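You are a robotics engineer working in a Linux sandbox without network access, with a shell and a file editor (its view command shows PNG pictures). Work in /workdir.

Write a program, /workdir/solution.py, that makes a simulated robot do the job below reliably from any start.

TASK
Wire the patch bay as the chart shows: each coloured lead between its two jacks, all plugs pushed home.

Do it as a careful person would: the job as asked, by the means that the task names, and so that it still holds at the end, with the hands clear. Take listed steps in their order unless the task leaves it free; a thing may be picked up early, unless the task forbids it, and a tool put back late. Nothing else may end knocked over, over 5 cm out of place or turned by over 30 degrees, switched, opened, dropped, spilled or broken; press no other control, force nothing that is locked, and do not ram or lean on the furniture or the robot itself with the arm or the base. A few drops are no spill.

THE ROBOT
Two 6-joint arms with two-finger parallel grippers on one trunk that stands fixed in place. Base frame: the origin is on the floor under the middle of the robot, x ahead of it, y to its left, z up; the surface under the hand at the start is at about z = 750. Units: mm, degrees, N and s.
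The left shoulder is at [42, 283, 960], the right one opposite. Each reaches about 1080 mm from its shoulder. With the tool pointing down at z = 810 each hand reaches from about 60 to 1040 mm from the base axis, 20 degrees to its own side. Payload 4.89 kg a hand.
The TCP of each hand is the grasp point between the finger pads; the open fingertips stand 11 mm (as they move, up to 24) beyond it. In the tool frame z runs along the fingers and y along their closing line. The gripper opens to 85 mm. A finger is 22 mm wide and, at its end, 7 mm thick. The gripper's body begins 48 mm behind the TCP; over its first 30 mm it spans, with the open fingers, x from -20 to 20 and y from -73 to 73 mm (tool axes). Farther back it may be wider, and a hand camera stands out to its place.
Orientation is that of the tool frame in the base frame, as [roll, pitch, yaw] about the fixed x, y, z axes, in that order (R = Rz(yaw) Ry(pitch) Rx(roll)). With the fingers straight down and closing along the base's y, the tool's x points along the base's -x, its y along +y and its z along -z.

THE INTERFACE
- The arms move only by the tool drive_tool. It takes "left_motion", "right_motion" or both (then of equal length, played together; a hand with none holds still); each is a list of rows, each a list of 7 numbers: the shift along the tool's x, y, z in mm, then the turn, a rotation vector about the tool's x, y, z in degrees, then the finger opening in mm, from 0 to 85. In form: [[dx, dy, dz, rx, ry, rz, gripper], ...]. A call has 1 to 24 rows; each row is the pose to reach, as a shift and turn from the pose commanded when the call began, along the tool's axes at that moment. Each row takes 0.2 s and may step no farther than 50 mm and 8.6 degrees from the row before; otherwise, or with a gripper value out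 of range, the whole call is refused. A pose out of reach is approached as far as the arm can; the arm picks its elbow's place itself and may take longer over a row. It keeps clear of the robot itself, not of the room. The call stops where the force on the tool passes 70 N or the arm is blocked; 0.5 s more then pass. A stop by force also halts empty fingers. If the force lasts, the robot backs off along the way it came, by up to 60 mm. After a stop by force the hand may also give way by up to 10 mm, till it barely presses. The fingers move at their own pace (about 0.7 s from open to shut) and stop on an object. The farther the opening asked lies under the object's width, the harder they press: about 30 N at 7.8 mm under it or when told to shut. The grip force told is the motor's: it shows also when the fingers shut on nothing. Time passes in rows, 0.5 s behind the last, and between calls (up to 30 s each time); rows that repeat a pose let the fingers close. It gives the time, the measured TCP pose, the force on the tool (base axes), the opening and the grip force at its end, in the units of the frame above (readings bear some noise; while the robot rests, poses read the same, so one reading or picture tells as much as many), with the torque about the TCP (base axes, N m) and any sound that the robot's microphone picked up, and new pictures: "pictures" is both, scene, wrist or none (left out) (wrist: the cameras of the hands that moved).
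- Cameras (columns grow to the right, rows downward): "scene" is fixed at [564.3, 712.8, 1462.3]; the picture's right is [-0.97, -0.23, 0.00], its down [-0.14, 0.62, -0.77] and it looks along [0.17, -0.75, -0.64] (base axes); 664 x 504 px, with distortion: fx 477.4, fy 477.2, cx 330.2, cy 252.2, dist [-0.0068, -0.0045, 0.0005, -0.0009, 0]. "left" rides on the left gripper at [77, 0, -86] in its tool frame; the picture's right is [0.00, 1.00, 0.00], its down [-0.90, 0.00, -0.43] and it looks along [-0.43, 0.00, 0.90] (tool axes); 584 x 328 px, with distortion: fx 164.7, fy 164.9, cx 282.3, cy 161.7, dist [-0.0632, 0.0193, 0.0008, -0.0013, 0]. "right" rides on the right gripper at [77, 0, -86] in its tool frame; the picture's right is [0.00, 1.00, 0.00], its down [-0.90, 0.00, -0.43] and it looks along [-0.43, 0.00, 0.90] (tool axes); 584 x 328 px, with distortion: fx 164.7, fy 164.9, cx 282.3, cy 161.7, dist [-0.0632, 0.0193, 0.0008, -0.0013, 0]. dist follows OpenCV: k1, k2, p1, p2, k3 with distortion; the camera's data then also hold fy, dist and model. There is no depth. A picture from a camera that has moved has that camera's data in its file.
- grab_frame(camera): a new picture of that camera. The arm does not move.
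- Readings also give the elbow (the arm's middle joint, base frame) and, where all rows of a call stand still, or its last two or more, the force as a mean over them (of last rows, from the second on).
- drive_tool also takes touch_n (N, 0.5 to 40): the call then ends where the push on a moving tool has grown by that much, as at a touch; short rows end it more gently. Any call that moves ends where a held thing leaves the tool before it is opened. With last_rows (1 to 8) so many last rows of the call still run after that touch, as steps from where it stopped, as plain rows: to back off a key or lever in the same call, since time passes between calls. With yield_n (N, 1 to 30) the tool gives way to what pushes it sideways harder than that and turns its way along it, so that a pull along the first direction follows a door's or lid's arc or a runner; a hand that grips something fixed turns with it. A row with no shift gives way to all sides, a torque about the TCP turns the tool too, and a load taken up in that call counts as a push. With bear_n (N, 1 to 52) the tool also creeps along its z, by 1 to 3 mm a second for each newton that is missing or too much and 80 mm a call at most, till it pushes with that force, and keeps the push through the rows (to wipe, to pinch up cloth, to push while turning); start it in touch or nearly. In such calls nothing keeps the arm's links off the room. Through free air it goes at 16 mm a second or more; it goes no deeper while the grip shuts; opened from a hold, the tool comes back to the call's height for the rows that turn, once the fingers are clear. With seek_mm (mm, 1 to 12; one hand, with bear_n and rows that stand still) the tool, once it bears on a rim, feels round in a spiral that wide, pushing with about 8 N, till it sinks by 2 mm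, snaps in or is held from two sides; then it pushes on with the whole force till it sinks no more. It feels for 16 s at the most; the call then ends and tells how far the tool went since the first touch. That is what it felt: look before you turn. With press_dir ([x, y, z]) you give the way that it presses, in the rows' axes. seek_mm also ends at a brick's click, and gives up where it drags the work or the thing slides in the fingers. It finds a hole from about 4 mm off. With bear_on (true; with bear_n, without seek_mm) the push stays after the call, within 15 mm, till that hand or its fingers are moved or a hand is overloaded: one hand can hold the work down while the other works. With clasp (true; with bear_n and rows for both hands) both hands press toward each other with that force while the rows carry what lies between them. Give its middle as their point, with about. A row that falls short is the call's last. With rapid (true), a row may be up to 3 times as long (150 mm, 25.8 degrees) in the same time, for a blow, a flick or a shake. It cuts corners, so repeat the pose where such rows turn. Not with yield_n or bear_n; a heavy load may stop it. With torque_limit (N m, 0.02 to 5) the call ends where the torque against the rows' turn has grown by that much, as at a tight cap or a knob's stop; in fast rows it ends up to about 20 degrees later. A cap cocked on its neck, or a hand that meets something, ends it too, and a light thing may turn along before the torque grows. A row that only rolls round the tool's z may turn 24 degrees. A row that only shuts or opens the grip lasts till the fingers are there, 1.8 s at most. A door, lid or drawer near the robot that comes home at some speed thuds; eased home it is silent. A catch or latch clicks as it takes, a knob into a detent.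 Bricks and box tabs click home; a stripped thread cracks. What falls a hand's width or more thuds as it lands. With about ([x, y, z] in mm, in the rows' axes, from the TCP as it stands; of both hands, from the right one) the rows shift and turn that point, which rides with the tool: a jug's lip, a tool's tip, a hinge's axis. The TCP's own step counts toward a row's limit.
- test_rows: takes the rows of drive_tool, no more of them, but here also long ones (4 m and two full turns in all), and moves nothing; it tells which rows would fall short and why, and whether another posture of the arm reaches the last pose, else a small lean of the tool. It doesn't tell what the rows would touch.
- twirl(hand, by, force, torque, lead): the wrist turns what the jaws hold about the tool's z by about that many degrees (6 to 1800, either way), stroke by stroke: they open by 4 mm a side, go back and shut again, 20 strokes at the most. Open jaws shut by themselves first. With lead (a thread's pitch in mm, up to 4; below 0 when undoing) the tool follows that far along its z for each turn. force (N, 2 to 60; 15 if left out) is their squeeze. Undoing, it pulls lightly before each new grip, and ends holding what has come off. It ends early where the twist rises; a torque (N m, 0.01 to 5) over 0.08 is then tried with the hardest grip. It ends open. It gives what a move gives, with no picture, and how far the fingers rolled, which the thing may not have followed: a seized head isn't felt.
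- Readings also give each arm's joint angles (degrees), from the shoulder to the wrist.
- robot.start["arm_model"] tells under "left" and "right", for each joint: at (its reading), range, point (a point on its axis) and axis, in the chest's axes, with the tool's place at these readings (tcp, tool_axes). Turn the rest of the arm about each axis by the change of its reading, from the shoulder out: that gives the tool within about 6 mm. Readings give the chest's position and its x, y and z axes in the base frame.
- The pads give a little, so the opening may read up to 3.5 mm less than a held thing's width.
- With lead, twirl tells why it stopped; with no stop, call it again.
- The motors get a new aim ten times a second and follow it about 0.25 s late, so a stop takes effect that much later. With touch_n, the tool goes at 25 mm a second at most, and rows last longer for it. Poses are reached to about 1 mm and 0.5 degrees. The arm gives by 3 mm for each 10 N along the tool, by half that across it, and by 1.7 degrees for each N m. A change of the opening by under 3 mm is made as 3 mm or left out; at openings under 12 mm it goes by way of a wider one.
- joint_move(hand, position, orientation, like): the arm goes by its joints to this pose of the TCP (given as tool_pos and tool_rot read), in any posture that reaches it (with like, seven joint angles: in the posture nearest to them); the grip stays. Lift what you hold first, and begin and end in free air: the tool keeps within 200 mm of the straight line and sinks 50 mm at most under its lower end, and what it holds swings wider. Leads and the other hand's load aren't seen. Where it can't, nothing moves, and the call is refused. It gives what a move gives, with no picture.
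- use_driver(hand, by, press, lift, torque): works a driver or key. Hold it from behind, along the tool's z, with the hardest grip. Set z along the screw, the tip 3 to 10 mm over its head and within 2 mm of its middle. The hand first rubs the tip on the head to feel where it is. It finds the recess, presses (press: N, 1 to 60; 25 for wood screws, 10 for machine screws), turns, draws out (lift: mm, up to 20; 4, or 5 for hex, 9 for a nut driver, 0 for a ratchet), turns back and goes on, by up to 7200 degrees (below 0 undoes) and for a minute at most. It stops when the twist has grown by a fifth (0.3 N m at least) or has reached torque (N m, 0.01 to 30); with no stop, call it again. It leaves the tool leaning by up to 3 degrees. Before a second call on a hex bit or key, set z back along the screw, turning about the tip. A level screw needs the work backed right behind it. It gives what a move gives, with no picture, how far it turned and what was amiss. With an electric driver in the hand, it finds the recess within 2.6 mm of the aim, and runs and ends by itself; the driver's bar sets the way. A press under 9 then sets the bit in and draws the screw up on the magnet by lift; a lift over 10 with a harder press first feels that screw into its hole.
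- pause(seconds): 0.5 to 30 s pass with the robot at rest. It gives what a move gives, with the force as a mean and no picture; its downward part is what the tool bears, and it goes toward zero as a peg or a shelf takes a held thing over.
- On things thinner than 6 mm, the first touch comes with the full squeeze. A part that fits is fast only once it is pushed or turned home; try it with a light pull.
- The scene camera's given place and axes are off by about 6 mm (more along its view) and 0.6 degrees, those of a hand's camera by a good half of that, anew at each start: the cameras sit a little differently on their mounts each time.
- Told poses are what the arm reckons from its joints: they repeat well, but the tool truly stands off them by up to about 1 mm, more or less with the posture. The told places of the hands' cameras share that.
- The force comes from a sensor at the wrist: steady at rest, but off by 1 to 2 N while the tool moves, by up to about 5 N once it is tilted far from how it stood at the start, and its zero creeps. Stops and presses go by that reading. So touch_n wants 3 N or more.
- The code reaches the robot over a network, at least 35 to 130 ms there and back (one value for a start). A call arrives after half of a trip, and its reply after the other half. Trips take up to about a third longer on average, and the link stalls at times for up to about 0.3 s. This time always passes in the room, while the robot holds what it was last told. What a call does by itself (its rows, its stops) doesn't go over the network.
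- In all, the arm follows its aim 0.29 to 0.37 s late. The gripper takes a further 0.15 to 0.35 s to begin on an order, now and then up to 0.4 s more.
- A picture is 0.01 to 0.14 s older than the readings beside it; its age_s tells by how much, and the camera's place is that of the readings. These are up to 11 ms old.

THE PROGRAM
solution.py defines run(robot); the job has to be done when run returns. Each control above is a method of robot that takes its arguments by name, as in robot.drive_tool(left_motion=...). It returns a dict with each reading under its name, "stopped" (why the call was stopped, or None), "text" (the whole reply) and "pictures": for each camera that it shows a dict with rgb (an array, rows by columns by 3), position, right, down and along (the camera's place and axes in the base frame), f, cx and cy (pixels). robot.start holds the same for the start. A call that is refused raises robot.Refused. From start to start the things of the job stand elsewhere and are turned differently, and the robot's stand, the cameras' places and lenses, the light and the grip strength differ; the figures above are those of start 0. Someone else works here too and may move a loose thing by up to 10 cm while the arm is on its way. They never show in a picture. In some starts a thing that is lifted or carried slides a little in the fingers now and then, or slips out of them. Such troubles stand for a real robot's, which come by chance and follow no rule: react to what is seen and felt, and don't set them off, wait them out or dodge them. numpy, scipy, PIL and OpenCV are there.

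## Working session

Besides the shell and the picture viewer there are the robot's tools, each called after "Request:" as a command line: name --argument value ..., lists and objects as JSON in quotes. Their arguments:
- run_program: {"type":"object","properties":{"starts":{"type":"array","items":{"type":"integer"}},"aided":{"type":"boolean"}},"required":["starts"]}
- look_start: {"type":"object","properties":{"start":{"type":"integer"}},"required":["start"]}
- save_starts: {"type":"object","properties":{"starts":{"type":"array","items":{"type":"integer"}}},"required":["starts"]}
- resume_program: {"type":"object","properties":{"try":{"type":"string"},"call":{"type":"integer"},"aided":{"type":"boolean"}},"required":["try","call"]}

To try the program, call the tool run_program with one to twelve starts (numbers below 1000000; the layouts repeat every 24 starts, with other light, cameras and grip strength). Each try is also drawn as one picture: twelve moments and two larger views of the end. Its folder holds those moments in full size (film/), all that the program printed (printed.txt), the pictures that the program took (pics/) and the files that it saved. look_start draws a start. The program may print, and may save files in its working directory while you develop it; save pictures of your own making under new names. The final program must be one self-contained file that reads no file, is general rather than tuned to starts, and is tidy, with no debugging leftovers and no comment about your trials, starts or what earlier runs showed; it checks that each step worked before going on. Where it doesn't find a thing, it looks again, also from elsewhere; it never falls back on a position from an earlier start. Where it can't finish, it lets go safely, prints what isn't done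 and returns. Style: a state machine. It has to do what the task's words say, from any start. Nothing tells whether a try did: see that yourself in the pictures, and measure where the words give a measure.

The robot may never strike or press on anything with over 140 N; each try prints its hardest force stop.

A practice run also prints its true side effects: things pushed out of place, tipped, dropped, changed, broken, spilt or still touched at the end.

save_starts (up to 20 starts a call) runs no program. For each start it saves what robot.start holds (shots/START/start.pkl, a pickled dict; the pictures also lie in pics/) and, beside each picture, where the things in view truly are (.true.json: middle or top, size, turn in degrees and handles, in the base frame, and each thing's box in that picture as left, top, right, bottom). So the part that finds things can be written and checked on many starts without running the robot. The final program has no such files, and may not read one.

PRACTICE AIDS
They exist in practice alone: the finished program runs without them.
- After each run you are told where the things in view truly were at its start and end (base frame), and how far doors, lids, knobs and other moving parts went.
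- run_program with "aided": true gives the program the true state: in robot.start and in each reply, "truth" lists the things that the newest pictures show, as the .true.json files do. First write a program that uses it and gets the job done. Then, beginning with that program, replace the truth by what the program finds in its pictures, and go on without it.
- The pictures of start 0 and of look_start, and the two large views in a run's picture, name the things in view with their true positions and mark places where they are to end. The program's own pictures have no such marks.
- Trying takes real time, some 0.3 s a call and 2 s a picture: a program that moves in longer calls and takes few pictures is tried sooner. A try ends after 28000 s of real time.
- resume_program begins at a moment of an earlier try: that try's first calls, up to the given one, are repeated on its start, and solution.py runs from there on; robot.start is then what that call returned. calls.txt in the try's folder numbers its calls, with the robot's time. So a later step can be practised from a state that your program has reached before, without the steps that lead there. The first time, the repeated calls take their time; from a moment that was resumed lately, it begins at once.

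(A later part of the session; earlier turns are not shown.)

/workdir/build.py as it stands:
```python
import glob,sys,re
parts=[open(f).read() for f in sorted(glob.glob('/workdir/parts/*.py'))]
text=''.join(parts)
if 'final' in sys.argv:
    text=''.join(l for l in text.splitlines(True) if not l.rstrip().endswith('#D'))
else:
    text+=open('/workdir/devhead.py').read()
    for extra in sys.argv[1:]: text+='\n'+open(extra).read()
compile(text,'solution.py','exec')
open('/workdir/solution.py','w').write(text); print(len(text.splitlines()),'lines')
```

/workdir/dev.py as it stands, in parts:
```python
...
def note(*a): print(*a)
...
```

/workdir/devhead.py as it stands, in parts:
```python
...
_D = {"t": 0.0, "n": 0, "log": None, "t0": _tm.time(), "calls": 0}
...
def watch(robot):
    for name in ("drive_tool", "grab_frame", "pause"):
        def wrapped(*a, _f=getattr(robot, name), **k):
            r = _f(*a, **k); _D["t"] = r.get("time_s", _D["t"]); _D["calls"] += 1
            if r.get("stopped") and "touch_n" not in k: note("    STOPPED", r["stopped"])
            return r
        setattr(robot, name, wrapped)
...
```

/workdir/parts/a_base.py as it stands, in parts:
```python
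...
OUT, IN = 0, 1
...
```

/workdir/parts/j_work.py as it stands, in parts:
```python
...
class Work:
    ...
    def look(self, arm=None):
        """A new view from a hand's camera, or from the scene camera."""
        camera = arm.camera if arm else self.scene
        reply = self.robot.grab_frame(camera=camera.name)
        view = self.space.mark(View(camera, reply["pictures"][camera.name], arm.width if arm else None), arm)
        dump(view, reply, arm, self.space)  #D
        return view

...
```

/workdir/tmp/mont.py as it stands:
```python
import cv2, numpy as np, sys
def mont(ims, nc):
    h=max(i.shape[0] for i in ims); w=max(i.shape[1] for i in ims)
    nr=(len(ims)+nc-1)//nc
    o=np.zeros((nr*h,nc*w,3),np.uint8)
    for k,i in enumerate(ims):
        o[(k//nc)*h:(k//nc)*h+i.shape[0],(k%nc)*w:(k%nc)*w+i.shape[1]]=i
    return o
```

```bash
cd /workdir; cat parts/k_job.py
```

```text
# -------------------------------------------------------------------- the job

class Job:
    """The state machine. Each state does one step, checks it and returns the next state."""
    SETBACKS_A_ROUND, ROUNDS, MOVES_A_LEAD = 8, 2, 3

    def __init__(self, robot):
        self.work = Work(robot)
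        self.space, self.arms = self.work.space, self.work.arms
        self.wiring = {}
        self.colour = self.options = self.jack = self.lean = None
        self.grasp = self.hold = self.carried = None
        self.views, self.last_recovery = [], -2
        self.setbacks, self.moves, self.misses = collections.Counter(), collections.Counter(), collections.Counter()
        self.leans, self.standing = collections.defaultdict(list), set()

    def run(self):
        state = self.survey
        while state is not None:
            note("STATE", getattr(state, "func", state).__name__, self.colour)  #D
            try:
                state = state()
            except Setback as setback:
                note("SETBACK", setback)  #D
                self.setbacks[self.colour] += 1
                state = self.recover if self.setbacks[self.colour] < 2 * self.ROUNDS * self.SETBACKS_A_ROUND else self.finish

    def open_jacks(self, colour):
        return [jack for jack in self.wiring[colour] if jack not in self.space.seated]

    def unstarted(self):
        return [colour for colour in self.wiring if not self.space.jacks_of(colour)]

    # .................................................................. survey

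    def survey(self):
        """Finds the bay and the chart, and reads the chart twice alike."""
        readings = []
        for view in self.work.sweep():
            self.work.find_fixtures(view)
            reading = self.space.chart and self.space.chart.read(view)
            if reading and reading in readings and self.space.bay:
                self.wiring = reading
                note(reading)  #D
                return self.calibrate
            readings.append(reading)
        raise Setback("the bay or the chart could not be made out")

    def calibrate(self):
        failures = []
        for arm in self.arms[::-1]:
            try:
                self.work.calibrate(arm)
            except Setback as setback:
                failures.append(setback)
        if len(failures) == len(self.arms):
            self.wiring = {}
            raise failures[0]
        self.work.align_scene()
        return self.choose_lead

    def choose_lead(self):
        """The back row is filled first, from left to right; then the loose plugs are taken from right to left."""
        space = self.space

        def turn(colour):
            column = min(self.wiring[colour])[1]
            return self.setbacks[colour] // self.SETBACKS_A_ROUND, (1, -column) if colour in self.standing else (0, column)

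        waiting = [colour for colour in self.wiring if self.open_jacks(colour) and turn(colour)[0] < self.ROUNDS]
        if not waiting:
            return self.inspect
        self.colour = colour = min(waiting, key=turn)
        view = self.work.overview()
        moved = self.work.find_fixtures(view)
        self.work.sense_leads([view], self.unstarted())
        if moved:
            self.work.locate_bay()
        self.options = Options(space, colour, min(self.wiring[colour]), self.leans[colour])
        if not space.jacks_of(colour):
            return self.find_lead
        return self.find_second if self.misses[colour] < 3 else self.unplug

    # ..................................................... a lead on the table

    def study(self, colour):
        """Looks at a lead on the table, and at its neighbours, from three sides."""
        self.views = []
        near, low = (170.0, 210.0, 270.0), (42.0, 56.0, 70.0, 84.0)
        for distances, elevations in (((230.0, 280.0, 340.0), (58.0, 70.0, 84.0)), (near, low), (near, low)):
            lead = self.space.lying[colour]
            self.views.append(self.work.look_at(lead.beads[:, :3], distances, elevations, self.views))
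            self.work.sense_leads(self.views, self.unstarted(), lead.middle)
            if colour not in self.space.lying:
                raise Setback(f"the {colour} lead is not where it was")

    def find_lead(self):
        if self.colour not in self.space.lying:
            for view in self.work.sweep():
                self.work.sense_leads([view], self.unstarted())
                if self.colour in self.space.lying:
                    break
            else:
                raise Setback(f"the {self.colour} lead is nowhere to be seen")
        self.study(self.colour)
        return self.plan_lead

    def plan_lead(self):
        """Wires the lead from where it lies, unless it had better be laid elsewhere first."""
        space, colour, options = self.space, self.colour, self.options
        lead, plans = space.lying[colour], [(BLOCKED, None)]
        for arm, plug in itertools.product(self.arms, lead.plugs):
            clutter = space.clutter(colour).plus([beside(lead.beads, plug.centre, plug.axis, TIP, 60.0)])
            plans += [(grasp.cost + options.best(arm, grasp.slant, grasp.side)[0], grasp)
                      for grasp in wiring_grasps(space, arm, plug, lead.rest(plug), clutter)]
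        cost, grasp = min(plans, key=lambda plan: plan[0])
        note("  direct", round(cost, 1), "least", round(options.least(), 1), len(lead.plugs), "plugs", grasp and (grasp.arm.name, grasp.slant, round(grasp.cost, 1), round(grasp.side), options.best(grasp.arm, grasp.slant, grasp.side)))  #D
        if grasp is None or cost > options.least() + 5.0 and self.moves[colour] < self.MOVES_A_LEAD:
            move_cost, *move = plan_move(space, colour, options)
            note("  move", round(move_cost, 1))  #D
            if move_cost < cost + 2.0 and move_cost < BLOCKED and self.moves[colour] < 3 * self.MOVES_A_LEAD:
                return functools.partial(self.move_lead, colour, *move)
        return functools.partial(self.take_first, grasp) if grasp else self.clear_neighbour

    def clear_neighbour(self):
        """Lays the lead that is most in the way somewhere else."""
        tree = cKDTree(self.space.lying[self.colour].beads[:, :3])
        nearness = {colour: np.sum(tree.query(lead.beads[:, :3])[0] < 45.0) for colour, lead in self.space.lying.items()}
        for colour in sorted(nearness, key=nearness.get, reverse=True):
            if colour != self.colour and nearness[colour] and self.moves[colour] < 2 * self.MOVES_A_LEAD:
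                self.study(colour)
                cost, *move = plan_move(self.space, colour)
                if cost < BLOCKED:
                    return functools.partial(self.move_lead, colour, *move)
        raise Setback("the lead cannot be taken hold of")

    def pinch(self, grasp, colour):
        """Goes in, with a last look on the way, and shuts the fingers."""
        arm, (p, R) = grasp.arm, grasp.pose()
        self.work.go(arm, backed_off(p, R), R)
        arm.grip(grasp.opening)
        view = self.work.look(arm)
        if grasp.plug:
            lying = grasp.plug.centre[2] < LYING_Z + 0.1
            plug = refine_plug([view, *self.views], colour, grasp.plug, lying, 2.0) if self.views else grasp.plug
            (fit,), (shown,) = outline_fit(view, colour, plug.centre[None], plug.axis[None], 2.5, lying)
            note("   last look", (plug.centre - grasp.plug.centre).round(1), round(angle_between(plug.axis, grasp.plug.axis), 1), round(fit, 2), round(shown, 2), "|", against(plug, view, colour))  #D
            if shown > 0.5 and fit < 0.2 * shown or np.linalg.norm(plug.centre - grasp.plug.centre) > 7.0:
                raise Setback("the plug is not where it was")
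            grasp = grasp.onto(plug)
            p, R = grasp.pose()
        elif view.sample(grasp.centre + 3.0 * sphere(20), view.mask(colour)).max() < 0.5:
            raise Setback("the cord is not where it was")
        self.grasp = grasp
        arm.creep([backed_off(p, R, share) for share in (0.85, 0.65, 0.45, 0.3, 0.15, 0.0)], [R] * 6, 8.0)
        arm.settle(p, R)
        arm.grip(SHUT)
        note("   width", arm.width, arm.reply[arm.name + "_grasp_force"], (arm.p - p).round(1), arm.force.round(1))  #D
        low, high = (10.0, 16.0) if grasp.plug else (1.2, 7.0)
        if not low < arm.width < high:
            raise Setback(f"the fingers stopped at {arm.width:.0f} mm")
        self.hold = Hold(grasp.slant, grasp.depth)

    def pick_up(self, grasp, colour):
        self.pinch(grasp, colour)
        self.carried = colour
        del self.space.lying[colour]
        grasp.arm.line(grasp.arm.p + 30.0 * UP, step=8.0)

    def lay_down(self, bend, way):
        grasp, arm = self.grasp, self.grasp.arm
        places, axes = grasp.laying(bend, way, 20)
        self.work.go(arm, places[0], axes[0], grasp.load)
        self.work.look(arm)  #D
        arm.move(places[1:-1], axes[1:-1])
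        arm.follow(*straight(arm.p, arm.R, places[-1], axes[-1], 4.0), touch_n=6.0)
        self.space.lying[self.carried] = Lead(beads(laid_out(bend, way), CORD_R))
        self.let_go(OPEN)

    def let_go(self, opening):
        arm = self.grasp.arm
        self.grasp = self.hold = self.carried = None
        arm.grip(opening)
        arm.line(backed_off(arm.p, arm.R), step=12.0)

    def move_lead(self, colour, grasp, bend, way):
        note("  grasp", colour, grasp.arm.name, "plug" if grasp.plug else f"cord {grasp.length:.0f}", grasp.slant, grasp.mirrored, round(grasp.cost, 1), grasp.centre.round(), "to", bend.round(), round(bearing(way)))  #D
        self.moves[colour] += 1
        self.pick_up(grasp, colour)
        self.lay_down(bend, way)
        return self.find_lead

    def take_first(self, grasp):
        self.pick_up(grasp, self.colour)
        return self.bring_first

    def bring_first(self):
        """Turns the held plug upright in front of the bay, sees how the lead hangs, and takes it over its jack."""
        grasp, arm, bay = self.grasp, self.grasp.arm, self.space.bay
        self.jack, lean = min(self.wiring[self.colour]), self.options.best(arm, grasp.slant, grasp.side)[1]
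        shifts = np.array(list(itertools.product((-70.0, 0.0, 70.0, 140.0), (-130.0, -180.0, -240.0), (60.0, 120.0, 180.0))))
        p, R = self.hold.upright(bay.jack(self.jack) + shifts @ bay.axes.T, lean)
        cost = self.space.cost(arm, p, R, arm.span, self.space.clutter(strict=True), 16.0, grasp.load)
        self.work.go(arm, p[np.argmin(cost + np.linalg.norm(shifts, axis=1) / 300)], R, grasp.load)
        arm.wait(1.0)
        held = self.hold.plug(arm)
        view = self.work.look(arm)
        note("   in hand", against(held, view, self.colour))  #D
        loose = hanging_plug(view, self.colour, held)
        if loose is None:
            raise Setback("the lead does not hang freely")
        self.grasp = grasp = dataclasses.replace(grasp, rest=grasp.pose()[1] @ arm.R.T @ flat(loose.centre - held.centre))
        cost, self.lean = self.options.best(arm, grasp.slant, grasp.side)
        note("   side", round(grasp.side), round(cost, 1), self.jack, wrap(self.lean - bay.yaw).round())  #D
        if cost > self.options.least() + 20.0:
            raise Setback("the lead hangs the wrong way round")
        self.work.go(arm, *self.hold.upright(bay.jack(self.jack) + HOVER * UP, self.lean), grasp.load)
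        arm.wait(1.0)
        return self.seat_plug

    # ........................................................ plugs on the bay

    def seat_plug(self):
        arm, space = self.grasp.arm, self.space
        self.work.track_bay([self.work.look(arm)])
        p, R = self.hold.upright(space.bay.jack(self.jack) + SKIM * UP, self.lean)
        arm.creep(*straight(arm.p, arm.R, p, R, 5.0), 9.0)
        view = self.work.look(arm)
        note("   in hand", against(self.hold.plug(arm), view, self.colour))  #D
        self.work.track_bay([view])
        Seating(arm, self.hold, space.bay.jack(self.jack), self.lean).run()
        space.seated[self.jack] = self.colour
        space.loose.pop(self.colour, None)
        if self.open_jacks(self.colour):
            space.loose[self.colour] = Plug(space.bay.jack(self.jack) + HANG_GAP * heading(self.lean + self.grasp.side) + TIP * UP, -UP, 0.0)
            self.leans[self.colour].append(self.lean)
            self.misses[self.colour] = 0
        self.let_go(NARROW)
        self.work.look(arm)  #D
        return self.find_second if self.open_jacks(self.colour) else self.choose_lead

    def find_second(self):
        """Finds the loose plug of a lead whose other plug is home. Until its turn comes, it has to stand on the panel."""
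        space, colour = self.space, self.colour
        self.misses[colour] += 1
        self.views = []
        for count in range(1, 6):
            anchor, plug = seated_plug(space.bay, space.jacks_of(colour)[0]), space.loose[colour]
            points = np.concatenate([plug.at(np.array([-30.0, 0.0, 30.0])), anchor.centre[None]])
            self.views.append(self.work.look_at(points, (170.0, 200.0, 240.0, 290.0), (16.0, 28.0, 40.0, 52.0), self.views))
            self.work.track_bay(self.views)
            found = loose_plugs(self.views, colour, space.bay, anchor) if count > 1 else []
            if found:
                note("     ", against(found[0], self.views[-1], colour))  #D
                steady = np.linalg.norm(found[0].centre - plug.centre) < 4.0 and angle_between(found[0].axis, plug.axis) < 10.0
                space.loose[colour] = found[0]
                show(self.views, space)  #D
                if steady and count > 2 and found[0].score > 0.45:
                    break
        else:
            self.misses[colour] += 1
            raise Setback("the loose plug was not found")
        if colour in self.standing:
            return self.take_second
        if not stands(space.loose[colour], space.bay) and len(self.leans[colour]) < 3:
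            return self.unplug
        self.standing.add(colour)
        self.misses[colour] = 0
        return self.choose_lead

    def take_second(self):
        """Takes the loose plug and skims it to its jack."""
        space, colour = self.space, self.colour
        plug, anchor, self.jack = space.loose[colour], space.jacks_of(colour)[0], self.open_jacks(colour)[0]
        first, others = seated_plug(space.bay, anchor), space.clutter(colour)
        clutter = others.plus([first.beads()[:6]], [beside(arch(first, plug), plug.centre, plug.axis, TIP, 50.0)])
        lifted = plug.centre + lift_for(plug)
        transfers = functools.lru_cache(maxsize=None)(lambda arm, slant: Transfer(space, arm, Hold(slant, 9.0), anchor, self.jack, others))
        plans = [(60.0, None, None, None)]
        for arm in self.arms:
            for grasp in wiring_grasps(space, arm, plug, first.centre - plug.centre, clutter):
                transfer = transfers(arm, grasp.slant)
                state = transfer.cell(lifted), nearest_lean(lean_of(grasp.pose()[1], plug.axis))
                plans.append((grasp.cost + transfer.to_go[state] + 2.0 * arm.parked, grasp, transfer, state))
        cost, grasp, transfer, state = min(plans, key=lambda plan: plan[0])
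        if grasp is None:
            note("  second plans", sorted(round(p[0], 1) for p in plans)[:3])  #D
            raise Setback("the loose plug cannot be brought to its jack")
        tips, leans = transfer.path(*state)
        note("  second plan", round(cost, 1), grasp.arm.name, grasp.slant, round(grasp.cost, 1), grasp.opening, "leans", wrap(leans - space.bay.yaw).round().astype(int).tolist(), ((tips - space.bay.jack(anchor)) @ space.bay.axes)[:, :2].round().astype(int).tolist())  #D
        self.pinch(grasp, colour)
        arm, self.lean = grasp.arm, leans[-1]
        arm.line(arm.p + lift_for(plug), step=5.0)
        places, axes = self.hold.upright(tips, leans)
        poses = [straight(*a, *b, 8.0, 5.0) for a, b in itertools.pairwise([(arm.p, arm.R), *zip(places, axes)])]
        arm.creep(*map(np.concatenate, zip(*poses)), 10.0)
        return self.seat_plug

    def unplug(self):
        """Draws the seated plug out again, so that the loose one hangs free and can be set down afresh."""
        space, colour = self.space, self.colour
        jack, lean = space.jacks_of(colour)[0], self.leans[colour][-1]
        plug, clutter = seated_plug(space.bay, jack), space.clutter(colour)
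        rest = flat(space.loose[colour].centre - plug.centre)
        grasps = [grasp for arm in self.arms for grasp in wiring_grasps(space, arm, plug, rest, clutter)]
        if not grasps:
            raise Setback("the seated plug cannot be taken hold of")
        grasp = min(grasps, key=lambda g: g.cost + angle_between(-g.inward, heading(lean)) / 10 + self.options.best(g.arm, g.slant, g.side)[0])
        self.views = []
        self.pinch(grasp, colour)
        arm = grasp.arm
        arm.line(arm.p + (SHAFT + SKIM) * UP, step=3.0)
        note("   pulled", arm.force.round(1), arm.width)  #D
        if arm.width < 10.0:
            raise Setback("the plug did not come out")
        del space.seated[jack], space.loose[colour]
        self.standing.discard(colour)
        self.carried = colour
        arm.line(arm.p + HOVER * UP)
        return self.bring_first

    # ................................................................ the end

    def recover(self):
        """Puts down what the hand holds and draws back, so that the lead can be looked at afresh."""
        if self.carried and self.grasp.arm.width > 1.2 and self.setbacks[self.colour] != self.last_recovery + 1:
            self.last_recovery = self.setbacks[self.colour]
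            arm = self.grasp.arm
            if self.space.bay.box().distance(self.hold.plug(arm).at(TIP)) < HOVER:
                arm.line(arm.p + (PANEL_Z + HOVER + TIP - self.hold.plug(arm).centre[2]) * UP, step=8.0)
            cost, bend, way = Places(self.space, self.carried, self.options if self.carried == self.colour else None).choose(self.grasp)
            if cost < BLOCKED:
                self.lay_down(bend, way)
        if self.grasp is not None:
            self.let_go(OPEN)
        if self.wiring:
            return self.choose_lead
        return self.survey if self.setbacks[None] < 3 else self.finish

    def inspect(self):
        return self.finish

    def finish(self):
        for arm in self.arms:
            try:
                self.work.park(arm)
            except Setback as setback:
                print(f"The {arm.name} arm is not drawn back: {setback}")
        if not self.wiring:
            print("Not done: the bay or the chart could not be made out, so no lead is wired.")
        for colour in self.wiring:
            for row, column in self.open_jacks(colour):
                print(f"Not done: the {colour} plug in {('OUT', 'IN')[row]} jack {column + 1}.")
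        return None


def run(robot):
    watch(robot)  #D
    Job(robot).run()
```

```bash
cd /workdir; ls tmp | head -100; ls runs; cat dev.py; cat tmp/lg; cat tmp/ed.py; cat tmp/p.py
```

```text
__pycache__
crossings.txt
ed.py
lg
m0.png
m1.png
m2.png
m3.png
mont.py
o1.txt
o2.txt
p.py
t1.py
t2.py
t3.py
t4.py
t5.py
t6.py
t7.py
t_seq.py
v.png
v.py
v1.png
x_hang.py
003_start1
004_start14
005_start14
006_start10
006_start23
006_start9
007_start14
007_start19
008_start14
008_start19
008_start2
008_start22
009_start14
009_start19
009_start2
009_start22
010_start0
010_start14
011_start14
011_start4
011_start9
import glob,sys,pickle,json,time
def note(*a): print(*a)
for f in sorted(glob.glob('/workdir/parts/*.py')): exec(compile(open(f).read(),f,'exec'))
sys.path.insert(0,'/workdir/tmp')
from mont import mont
np.set_printoptions(suppress=True,linewidth=160)
def start_views(s):
    st=pickle.load(open(f'/workdir/shots/{s}/start.pkl','rb'))
    return st,[View(Camera(n,st['pictures'][n]),st['pictures'][n],None if n=='scene' else 85) for n in ('scene','left','right')]
def ld(run,n): return pickle.load(open(glob.glob(f'/workdir/runs/{run}*')[0]+f'/{n}.pkl','rb'))
def bgr(v): return np.ascontiguousarray((np.clip(v.rgb,0,1)*255).astype(np.uint8)[...,::-1])
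class Fake:
    def __init__(s,st): s.start=st
def put(arm,p,R):
    arm.read({arm.name+'_tool_pos':p,arm.name+'_tool_rot':Rotation.from_matrix(R).as_euler('xyz',degrees=True),arm.name+'_ft_force':[0,0,0],arm.name+'_gripper_width':28})
def fake_space(s):
    st,vs=start_views(s); T=Table(vs); V=vs[0]; arms=[Arm(Fake(st),n) for n in ('left','right')]; sp=Space(arms,T)
    sp.chart=search_chart(V,T.point(T.front+400,(T.left+T.right)/2),360,bearing(T.axes[:,0])-90+np.arange(-40,41,2.))[0]
    sp.bay=search_bay(V,T.point(T.front+280,(T.left+T.right)/2),300,bearing(T.axes[:,0])-90+np.arange(-35,36,1.),{})[0]
    sp.mark(V)
    for a in arms: put(a,*sp.rest_pose(a))
    return sp,V,sp.chart.read(V)
def draw(v,leads={},plugs=(),scale=1.0):
    im=cv2.resize(bgr(v),None,fx=scale,fy=scale,interpolation=cv2.INTER_CUBIC)
    def px(p): return tuple(np.clip((v.project(p)+.5)*scale-.5,-5000,5000).round().astype(int).tolist())
    ps=list(plugs)
    for c,l in leads.items():
        for b in l.cord: cv2.circle(im,px(b[:3]),1,(255,0,255),-1)
        ps+=l.plugs
    for p in ps:
        cv2.line(im,px(p.at(-16.)),px(p.at(16.)),(255,255,0),1); cv2.circle(im,px(p.at(TIP)),2,(0,255,255),1)
    return im
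def cmp_plug(p,truth):
    if not truth: return None
    c,a=min(truth,key=lambda q:np.linalg.norm(q[0]-p.centre)); d=p.centre-c; al=d@a
    return f'along {al:.1f} off {(d-al*a).round(1)} ang {angle_between(a,p.axis):.1f} score {p.score:.2f}'
def dd(run,n):
    r=glob.glob(f'/workdir/runs/{run}*')[0]; d=pickle.load(open(f'{r}/d/{n:03d}.pkl','rb')); d['rgb']=cv2.imread(f'{r}/d/{n:03d}.png')[...,::-1].copy(); return d
def restore(run,n):
    """space with the state at picture n"""
    d=dd(run,n); s=int(glob.glob(f'/workdir/runs/{run}*')[0].split('start')[-1].split('_')[0])
    st=pickle.load(open(f'/workdir/shots/{s%24}/start.pkl','rb'))
    T=Table.__new__(Table); vars(T).update(d['table'])
    arms=[Arm(Fake(st),k) for k in ('left','right')]; sp=Space(arms,T)
    sp.bay=Bay(*d['bay']); sp.chart=Chart(*d['chart']); sp.seated=d['seated']; sp.loose={c:Plug(*v) for c,v in d['loose'].items()}
    sp.lying={c:Lead(cord,[Plug(*p) for p in ps]) for c,(cord,ps) in d['lying'].items()}
    for _ in range(2):
        for a in arms: put(a,*sp.rest_pose(a)); a.stand_by()
    for a in arms: put(a,*d['arms'][a.name][:2]); a.width=d['arms'][a.name][2]
    return sp
def rview(run,n,sp=None):
    d=dd(run,n); cam=Camera(d['cam'],d); cam.mount=d['mount']; cam.gain=d['gain']; cam.mat_share=2.; cam.mat_level=d['mat_level']
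    v=View(cam,d,None if d['cam']=='scene' else d['arms'][d['cam']][2]); v.truth=d['truth']; v.n=n; v.d=d
    if sp:
        keep=[(a.p,a.R,a.width) for a in sp.arms]
        for a in sp.arms: put(a,*d['arms'][a.name][:2])
        sp.mark(v,next((a for a in sp.arms if a.name==d['cam']),None))
        for a,k in zip(sp.arms,keep): put(a,*k[:2]); a.width=k[2]
    return v
W={'red': [(0, 0), (1, 1)], 'blue': [(0, 1), (1, 0)], 'yellow': [(0, 2), (1, 3)], 'green': [(0, 3), (1, 5)], 'white': [(0, 4), (1, 4)], 'purple': [(0, 6), (1, 7)], 'orange': [(0, 7), (1, 6)]}
BGR={'red':(0,0,255),'blue':(255,80,0),'yellow':(0,230,230),'green':(0,180,0),'white':(255,255,255),'purple':(200,0,160),'orange':(0,130,255)}
def topmap(sp,extra=(),sc=1.0):
    T=sp.table; im=np.full((int(760*sc),int(1400*sc),3),60,np.uint8)
    def px(p): q=np.asarray(p)@T.axes; return int((T.left+30-q[1])*sc),int((T.front+680-q[0])*sc)
    cv2.rectangle(im,px(T.point(T.front,T.left)),px(T.point(T.back,T.right)),(90,110,90),-1)
    for b in sp.fixtures():
        for p in b.rim(4.): cv2.circle(im,px(p),1,(0,0,0),-1)
    for j in JACKS: cv2.circle(im,px(sp.bay.jack(j)),int(6*sc),BGR.get(sp.seated.get(j),(150,150,150)),-1 if j in sp.seated else 1)
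    for c,l in sp.lying.items():
        for b in l.beads: cv2.circle(im,px(b[:3]),int(b[3]*sc),BGR[c],1)
    for p in extra: cv2.circle(im,px(p),2,(255,0,255),-1)
    return im
def dump(*a): pass
def show(*a): pass
def against(*a): return ''
def fake_work(sp):
    w=Work.__new__(Work); w.space=sp; w.arms=sp.arms; return w
#!/bin/bash
# lg RUN from to
f=$(ls -d /workdir/runs/$1*|head -1)/log.txt
grep -v -E "      seat|  route |look_at|fixtures: chart|STATE (choose|recover|plan_lead|seat_plug)|   bay |calibrate |sound \['heard: snap" $f | awk -F'[][ ]+' -v a=${2:-0} -v b=${3:-99999} '$2>=a && $2<=b' | cut -c1-${4:-190} | sed 's/  */ /g'
class F:
    def __init__(s,f): s.f='/workdir/parts/'+f if '/' not in f else f; s.s=open(s.f).read()
    def __enter__(s): return s
    def __exit__(s,t,*a):
        if t is None: open(s.f,'w').write(s.s)
    def sub(s,a,b):
        assert s.s.count(a)==1,(a[:70],s.s.count(a)); s.s=s.s.replace(a,b)
    def between(s,a,b,new):
        i=s.s.index(a); j=s.s.index(b,i) if b else len(s.s); s.s=s.s[:i]+new+s.s[j:]
import sys; sys.path.insert(0,'/workdir/tmp')
from mont import *
import glob,os
run=glob.glob('/workdir/runs/'+sys.argv[1]+'*')[0]; nc=int(sys.argv[2]); sc=float(sys.argv[3])
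ims=[]
for n in sys.argv[4:]:
    crop=None
    if ':' in n: n,c=n.split(':'); crop=list(map(int,c.split(',')))
    f=f'{run}/d/o{int(n[1:]):03d}.jpg' if n[0]=='o' else f'{run}/d/{int(n):03d}.png'
    if not os.path.exists(f): f=f'{run}/d/{int(n.lstrip("o")):03d}.png'
    i=cv2.imread(f); s=sc
    if crop: i=i[crop[1]:crop[3],crop[0]:crop[2]]; s=sc*min(584/i.shape[1],328/i.shape[0])
    elif i.shape[0]>400: s=sc*.8
    i=cv2.resize(i,None,fx=s,fy=s,interpolation=cv2.INTER_CUBIC if s>1 else cv2.INTER_AREA); cv2.putText(i,n,(5,18),0,0.6,(0,255,255),2); ims.append(i)
cv2.imwrite('/workdir/tmp/v.png',mont(ims,nc))
```

```bash
cd /workdir
cat > tmp/x_abort.py <<'E'
_MAXSET = 4
class Job(Job):
    def recover(self):
        if sum(self.setbacks.values()) >= _MAXSET:
            note("ABORT"); self.work.look(); [self.work.look(a) for a in self.arms]
            return None
        return super().recover()
def run(robot):
    watch(robot)
    try:
        Job(robot).run()
    except Exception:
        note("CRASH", _tb.format_exc()); print(_tb.format_exc()[-400:])
    note("END real", round(_tm.time() - _D["t0"]))
E
python3 build.py tmp/x_abort.py
```

```text
2266 lines
```

Request:
run_program --starts '[0,14,5,9]' --aided true

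```text
start 0: the program ran to its end; ended at 228 s after 95 calls; force stops 0; side effects: red patch a is still touched; picture: runs/012_start0/film.png
truly, at the start (base frame, mm): red lead middle [697.0, 156.0, 762.0]; red plug middle [645.0, 232.0, 757.0], turned -157.0 degrees; red plug middle [681.0, 249.0, 757.0], turned -156.0 degrees; blue lead middle [847.0, -541.0, 756.0]; blue plug middle [940.0, -553.0, 757.0], turned 68.0 degrees; blue plug middle [927.0, -591.0, 757.0], turned 71.0 degrees; yellow lead middle [735.0, -526.0, 762.0]; yellow plug middle [820.0, -491.0, 757.0], turned 102.0 degrees; yellow plug middle [830.0, -523.0, 760.0], turned 96.0 degrees; green lead middle [882.0, 252.0, 762.0]; green plug middle [790.0, 235.0, 757.0], turned -91.0 degrees; green plug middle [790.0, 275.0, 757.0], turned -91.0 degrees; white lead middle [865.0, 190.0, 762.0]; white plug middle [785.0, 143.0, 757.0], turned -71.0 degrees; white plug middle [771.0, 180.0, 757.0], turned -71.0 degrees; purple lead middle [631.0, -415.0, 762.0]
truly, at the end (base frame, mm): red lead middle [851.0, 141.0, 770.0]; red plug middle [762.0, 89.0, 790.0], turned 82.0 degrees; red plug middle [947.0, 88.0, 758.0], turned -115.0 degrees; blue lead middle [847.0, -541.0, 756.0]; blue plug middle [940.0, -553.0, 757.0], turned 68.0 degrees; blue plug middle [927.0, -591.0, 757.0], turned 71.0 degrees; yellow lead middle [735.0, -526.0, 762.0]; yellow plug middle [820.0, -491.0, 757.0], turned 102.0 degrees; yellow plug middle [830.0, -523.0, 760.0], turned 96.0 degrees; green lead middle [882.0, 252.0, 762.0]; green plug middle [790.0, 235.0, 757.0], turned -91.0 degrees; green plug middle [790.0, 275.0, 757.0], turned -91.0 degrees; white lead middle [865.0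, 191.0, 761.0]; white plug middle [785.0, 142.0, 757.0], turned -70.0 degrees; white plug middle [772.0, 179.0, 757.0], turned -68.0 degrees; purple lead middle [631.0, -415.0, 762.0]

start 14: the program ran to its end; ended at 790 s after 391 calls; force stops 0; side effects: yellow patch a is still touched; picture: runs/012_start14/film.png
truly, at the start (base frame, mm): red lead middle [644.0, 108.0, 762.0]; red plug middle [643.0, 201.0, 757.0], turned 169.0 degrees; red plug middle [682.0, 194.0, 757.0], turned 169.0 degrees; blue lead middle [875.0, -563.0, 762.0]; blue plug middle [967.0, -580.0, 757.0], turned 67.0 degrees; blue plug middle [952.0, -617.0, 757.0], turned 68.0 degrees; yellow lead middle [700.0, -507.0, 762.0]; yellow plug middle [791.0, -490.0, 757.0], turned 89.0 degrees; yellow plug middle [792.0, -530.0, 757.0], turned 89.0 degrees; green lead middle [882.0, 253.0, 762.0]; green plug middle [790.0, 235.0, 757.0], turned -91.0 degrees; green plug middle [790.0, 275.0, 757.0], turned -91.0 degrees; white lead middle [872.0, 140.0, 762.0]; white plug middle [779.0, 131.0, 757.0], turned -95.0 degrees; white plug middle [782.0, 170.0, 757.0], turned -95.0 degrees; purple lead middle [628.0, -338.0, 762.0]
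truly, at the end (base frame, mm): red lead middle [833.0, 43.0, 892.0]; red plug middle [865.0, 24.0, 810.0], turned 95.0 degrees; red plug middle [807.0, -20.0, 823.0], turned 48.0 degrees; blue lead middle [843.0, 24.0, 882.0]; blue plug middle [868.0, -17.0, 810.0], turned 95.0 degrees; blue plug middle [768.0, 1.0, 812.0], turned 13.0 degrees; yellow lead middle [810.0, -150.0, 896.0]; yellow plug middle [747.0, -136.0, 900.0], turned 44.0 degrees; yellow plug middle [922.0, -148.0, 806.0], turned 88.0 degrees; green lead middle [882.0, 253.0, 762.0]; green plug middle [790.0, 235.0, 757.0], turned -91.0 degrees; green plug middle [790.0, 275.0, 757.0], turned -91.0 degrees; white lead middle [872.0, 140.0, 762.0]; white plug middle [779.0, 131.0, 757.0], turned -95.0 degrees; white plug middle [782.0, 170.0, 757.0], turned -95.0 degrees; purple lead middle [628.0, -338.0, 762.0]

start 5: the program ran to its end; ended at 205 s after 94 calls; force stops 0; side effects: none; picture: runs/012_start5/film.png
truly, at the start (base frame, mm): red lead middle [782.0, 111.0, 762.0]; red plug middle [726.0, 184.0, 757.0], turned -154.0 degrees; red plug middle [761.0, 202.0, 757.0], turned -154.0 degrees; blue lead middle [846.0, -563.0, 762.0]; blue plug middle [926.0, -514.0, 757.0], turned 109.0 degrees; blue plug middle [940.0, -552.0, 757.0], turned 109.0 degrees; yellow lead middle [694.0, -426.0, 762.0]; yellow plug middle [786.0, -433.0, 757.0], turned 74.0 degrees; yellow plug middle [776.0, -471.0, 757.0], turned 74.0 degrees; green lead middle [932.0, 302.0, 762.0]; green plug middle [840.0, 285.0, 757.0], turned -91.0 degrees; green plug middle [840.0, 325.0, 757.0], turned -91.0 degrees; white lead middle [940.0, 183.0, 762.0]; white plug middle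 [864.0, 130.0, 757.0], turned -66.0 degrees; white plug middle [847.0, 166.0, 757.0], turned -66.0 degrees; purple lead middle [874.0, -388.0, 762.0]
truly, at the end (base frame, mm): red lead middle [799.0, -9.0, 804.0]; red plug middle [737.0, 57.0, 773.0], turned -75.0 degrees; red plug middle [894.0, 38.0, 812.0], turned 120.0 degrees; blue lead middle [846.0, -563.0, 762.0]; blue plug middle [926.0, -514.0, 757.0], turned 109.0 degrees; blue plug middle [940.0, -552.0, 757.0], turned 109.0 degrees; yellow lead middle [694.0, -426.0, 762.0]; yellow plug middle [786.0, -433.0, 757.0], turned 74.0 degrees; yellow plug middle [776.0, -471.0, 757.0], turned 74.0 degrees; green lead middle [932.0, 302.0, 762.0]; green plug middle [840.0, 285.0, 757.0], turned -91.0 degrees; green plug middle [840.0, 325.0, 757.0], turned -91.0 degrees; white lead middle [940.0, 183.0, 762.0]; white plug middle [864.0, 130.0, 757.0], turned -66.0 degrees; white plug middle [847.0, 166.0, 757.0], turned -66.0 degrees; purple lead middle [874.0, -388.0, 762.0]

start 9: the program ran to its end; ended at 235 s after 100 calls; force stops 0; side effects: none; picture: runs/012_start9/film.png
truly, at the start (base frame, mm): red lead middle [682.0, 97.0, 762.0]; red plug middle [667.0, 189.0, 757.0], turned 177.0 degrees; red plug middle [707.0, 188.0, 757.0], turned 177.0 degrees; blue lead middle [734.0, -500.0, 762.0]; blue plug middle [824.0, -524.0, 757.0], turned 64.0 degrees; blue plug middle [807.0, -560.0, 757.0], turned 64.0 degrees; yellow lead middle [826.0, -475.0, 762.0]; yellow plug middle [918.0, -464.0, 757.0], turned 86.0 degrees; yellow plug middle [916.0, -504.0, 757.0], turned 86.0 degrees; green lead middle [932.0, 302.0, 762.0]; green plug middle [840.0, 285.0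, 757.0], turned -91.0 degrees; green plug middle [840.0, 325.0, 757.0], turned -91.0 degrees; white lead middle [981.0, 167.0, 762.0]; white plug middle [902.0, 119.0, 757.0], turned -70.0 degrees; white plug middle [888.0, 156.0, 757.0], turned -70.0 degrees; purple lead middle [754.0, -375.0, 762.0]
truly, at the end (base frame, mm): red lead middle [812.0, 14.0, 810.0]; red plug middle [761.0, 83.0, 771.0], turned -65.0 degrees; red plug middle [921.0, 0.0, 809.0], turned 98.0 degrees; blue lead middle [734.0, -500.0, 762.0]; blue plug middle [824.0, -524.0, 757.0], turned 64.0 degrees; blue plug middle [807.0, -560.0, 757.0], turned 64.0 degrees; yellow lead middle [826.0, -475.0, 762.0]; yellow plug middle [918.0, -464.0, 757.0], turned 86.0 degrees; yellow plug middle [916.0, -504.0, 757.0], turned 86.0 degrees; green lead middle [932.0, 302.0, 762.0]; green plug middle [840.0, 285.0, 757.0], turned -91.0 degrees; green plug middle [840.0, 325.0, 757.0], turned -91.0 degrees; white lead middle [981.0, 167.0, 762.0]; white plug middle [902.0, 119.0, 757.0], turned -70.0 degrees; white plug middle [888.0, 156.0, 757.0], turned -70.0 degrees; purple lead middle [754.0, -375.0, 762.0]
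```

```bash
cd /workdir; for s in 0 5 9; do echo == $s; tmp/lg 012_start$s 60; done
```

```text
== 0
[ 77.8 c32 p13] align [ 2. -9. 0.] 0.089
[ 77.8 c33 p14] fixtures: bay [ 857. -104. 802.] -103.7 0.06 0.067
[ 77.8 c33 p14] STATE find_lead red
[ 93.5 c40 p17] direct 2.6 least 2.1 2 plugs ('right', 35.0, 0.5, -90, (2.0812942277396616, 240.0))
[ 93.5 c40 p17] STATE take_first red
[ 104.2 c43 p18] last look [0.1 0.9 0. ] 0.1 0.94 1.0 | TRUE along 0.4 off [-0.2 -0.1 0. ] ang 0.8
[ 109.4 c45 p18] width 13.5 30.1 [ 0.1 0.2 -0.1] [ 1.3 -0.5 2.6]
[ 110.9 c46 p18] STATE bring_first red
[ 121.8 c50 p19] in hand TRUE along 0.2 off [-0.2 -0.1 0. ] ang 0.1
[ 121.8 c50 p19] hanging [ 67. 21. -44.] 23 0.33
[ 121.8 c50 p19] SETBACK the lead does not hang freely
[ 148.4 c60 p21] fixtures: bay [ 857. -104. 802.] -103.7 0.059 0.066
[ 148.4 c60 p21] STATE find_lead red
[ 162.2 c66 p24] direct 2.6 least 2.1 2 plugs ('right', 35.0, 0.5, -90, (2.0812942277396616, 240.0))
[ 162.2 c66 p24] STATE take_first red
[ 173.2 c69 p25] last look [0.2 0.5 0. ] 0.4 0.9 1.0 | TRUE along -0.6 off [-1.1 -0.1 -0.2] ang 1.5
[ 179.3 c72 p25] width 13.9 29.8 [ 0.2 0. -0.2] [ 1.3 -1.1 3.8]
[ 180.8 c73 p25] STATE bring_first red
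[ 192.7 c77 p26] in hand TRUE along -0.8 off [ 1.3 1.2 -0. ] ang 4.2
[ 192.7 c77 p26] hanging [ 55. -10. -57.] 2 0.05
[ 192.7 c77 p26] SETBACK the lead does not hang freely
[ 200.5 c81 p27] fixtures: bay [ 857. -104. 802.] -103.7 0.059 0.066
[ 200.5 c81 p27] STATE find_lead red
[ 213.5 c87 p30] direct 8.5 least 2.1 2 plugs ('left', 45.0, 4.0, -90, (4.533070660772967, 225.0))
[ 213.5 c87 p30] move 3.2
[ 213.5 c87 p30] STATE move_lead red
[ 213.5 c87 p30] grasp red left plug 70 False 0.1 [770. 89. 757.] to [712. -77. 757.] 105
[ 220.8 c89 p31] last look [0.5 0.6 0. ] 1.4 1.0 1.0 | TRUE along 16.7 off [ 0.5 0.3 -3.9] ang 162.9
[ 226.2 c91 p31] width 13.9 30.0 [-0.2 -0.4 -0. ] [-0.1 0.3 0. ]
[ 227.8 c92 p31] SETBACK no free way was found
[ 227.8 c92 p31] SETBACK no free way was found
[ 227.8 c92 p31] ABORT
[ 227.8 c95 p34] END real 186
== 5
[ 68.4 c33 p13] align [-8. -6. 0.] 0.095
[ 68.4 c34 p14] fixtures: bay [ 883. -102. 802.] -74.5 0.07 0.071
[ 68.4 c34 p14] STATE find_lead red
[ 85.5 c41 p17] direct 3.6 least 2.2 2 plugs ('right', 45.0, 1.5, -90, (2.123833970263319, 270.0))
[ 85.5 c41 p17] STATE take_first red
[ 95.6 c44 p18] last look [0.7 0.2 0. ] 0.2 0.93 1.0 | TRUE along 0.5 off [-0.4 -0.2 0. ] ang 0.8
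[ 100.5 c46 p18] width 13.6 26.8 [-0.2 -0.2 0.1] [ 0.8 -0.4 0.2]
[ 101.9 c47 p18] STATE bring_first red
[ 118.5 c52 p19] in hand TRUE along 1.4 off [ 0.4 -0.1 0. ] ang 2.2
[ 118.5 c52 p19] hanging [ 21. 25. -73.] 15 0.31
[ 118.5 c52 p19] SETBACK the lead does not hang freely
[ 143.6 c62 p21] fixtures: bay [ 883. -102. 802.] -74.5 0.069 0.071
[ 143.6 c62 p21] STATE find_lead red
[ 154.6 c68 p24] direct 3.5 least 2.2 2 plugs ('right', 35.0, 1.3, -90, (2.1508032914615693, 270.0))
[ 154.6 c68 p24] STATE take_first red
[ 162.3 c71 p25] last look [0.5 1.1 0. ] 3.6 0.92 1.0 | TRUE along 0.1 off [-0.6 -0.6 -2.2] ang 11.1
[ 169.1 c75 p25] width 14.1 26.7 [ 0.2 0.1 -0.6] [ 1.4 -1.3 0.7]
[ 170.5 c76 p25] STATE bring_first red
[ 184.2 c81 p26] in hand TRUE along 0.3 off [ 0.5 1. -0.1] ang 6.8
[ 184.2 c81 p26] hanging [ 0. 67. -44.] 30 0.13
[ 184.2 c81 p26] SETBACK the lead does not hang freely
[ 186.0 c82 p26] sound ['heard: thud']
[ 190.9 c85 p27] fixtures: bay [ 883. -102. 802.] -74.5 0.069 0.07
[ 190.9 c85 p27] STATE find_lead red
[ 195.8 c87 p28] SETBACK the red lead is not where it was
[ 200.2 c89 p29] fixtures: bay [ 883. -102. 802.] -74.5 0.069 0.07
[ 200.2 c89 p29] STATE find_lead red
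[ 204.2 c91 p30] SETBACK the red lead is not where it was
[ 204.2 c91 p30] ABORT
[ 204.2 c94 p33] END real 174
== 9
[ 71.8 c32 p13] align [-10. -1. 0.] 0.093
[ 71.8 c33 p14] fixtures: bay [ 871. -113. 802.] -84.5 0.071 0.062
[ 71.8 c33 p14] STATE find_lead red
[ 89.2 c39 p17] direct 2.1 least 1.6 2 plugs ('right', 35.0, 0.5, -90, (1.5701874385519128, 255.0))
[ 89.2 c39 p17] STATE take_first red
[ 98.6 c42 p18] last look [0. 0.5 0. ] 0.2 0.94 1.0 | TRUE along -0.1 off [-0.1 0. -0. ] ang 1.3
[ 105.7 c46 p18] width 13.6 36.7 [-0.1 -0.1 -0.4] [-1.2 1.9 -2.8]
[ 107.2 c47 p18] STATE bring_first red
[ 121.5 c52 p19] in hand TRUE along -2.8 off [0.8 1.1 0. ] ang 0.2
[ 121.5 c52 p19] hanging [ 58. 29. -44.] 23 0.32
[ 121.5 c52 p19] SETBACK the lead does not hang freely
[ 147.5 c62 p21] fixtures: bay [ 871. -113. 802.] -84.5 0.071 0.062
[ 147.5 c62 p21] STATE find_lead red
[ 161.2 c68 p24] direct 2.1 least 1.6 2 plugs ('right', 35.0, 0.5, -90, (1.5701874385519128, 255.0))
[ 161.2 c68 p24] STATE take_first red
[ 172.1 c71 p25] last look [-0. 0.6 0. ] 0.3 0.94 1.0 | TRUE along 0.0 off [-0.2 -0. -0.2] ang 1.3
[ 177.0 c73 p25] width 13.9 36.8 [ 0. -0. -0.3] [-1.9 1.3 -2. ]
[ 178.5 c74 p25] STATE bring_first red
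[ 193.3 c79 p26] in hand TRUE along -0.1 off [0.3 0.1 0. ] ang 1.1
[ 193.3 c79 p26] hanging [ 62. 16. -42.] 21 0.14
[ 193.3 c79 p26] SETBACK the lead does not hang freely
[ 195.2 c80 p26] sound ['heard: thud']
[ 200.4 c83 p27] fixtures: bay [ 871. -113. 802.] -84.5 0.069 0.061
[ 200.4 c83 p27] STATE find_lead red
[ 210.0 c87 p29] SETBACK the red lead is not where it was
[ 217.8 c90 p30] fixtures: bay [ 871. -113. 802.] -84.5 0.069 0.061
[ 217.8 c90 p30] STATE find_lead red
[ 234.1 c97 p33] SETBACK the red lead is not where it was
[ 234.1 c97 p33] ABORT
[ 234.1 c100 p36] END real 196
```

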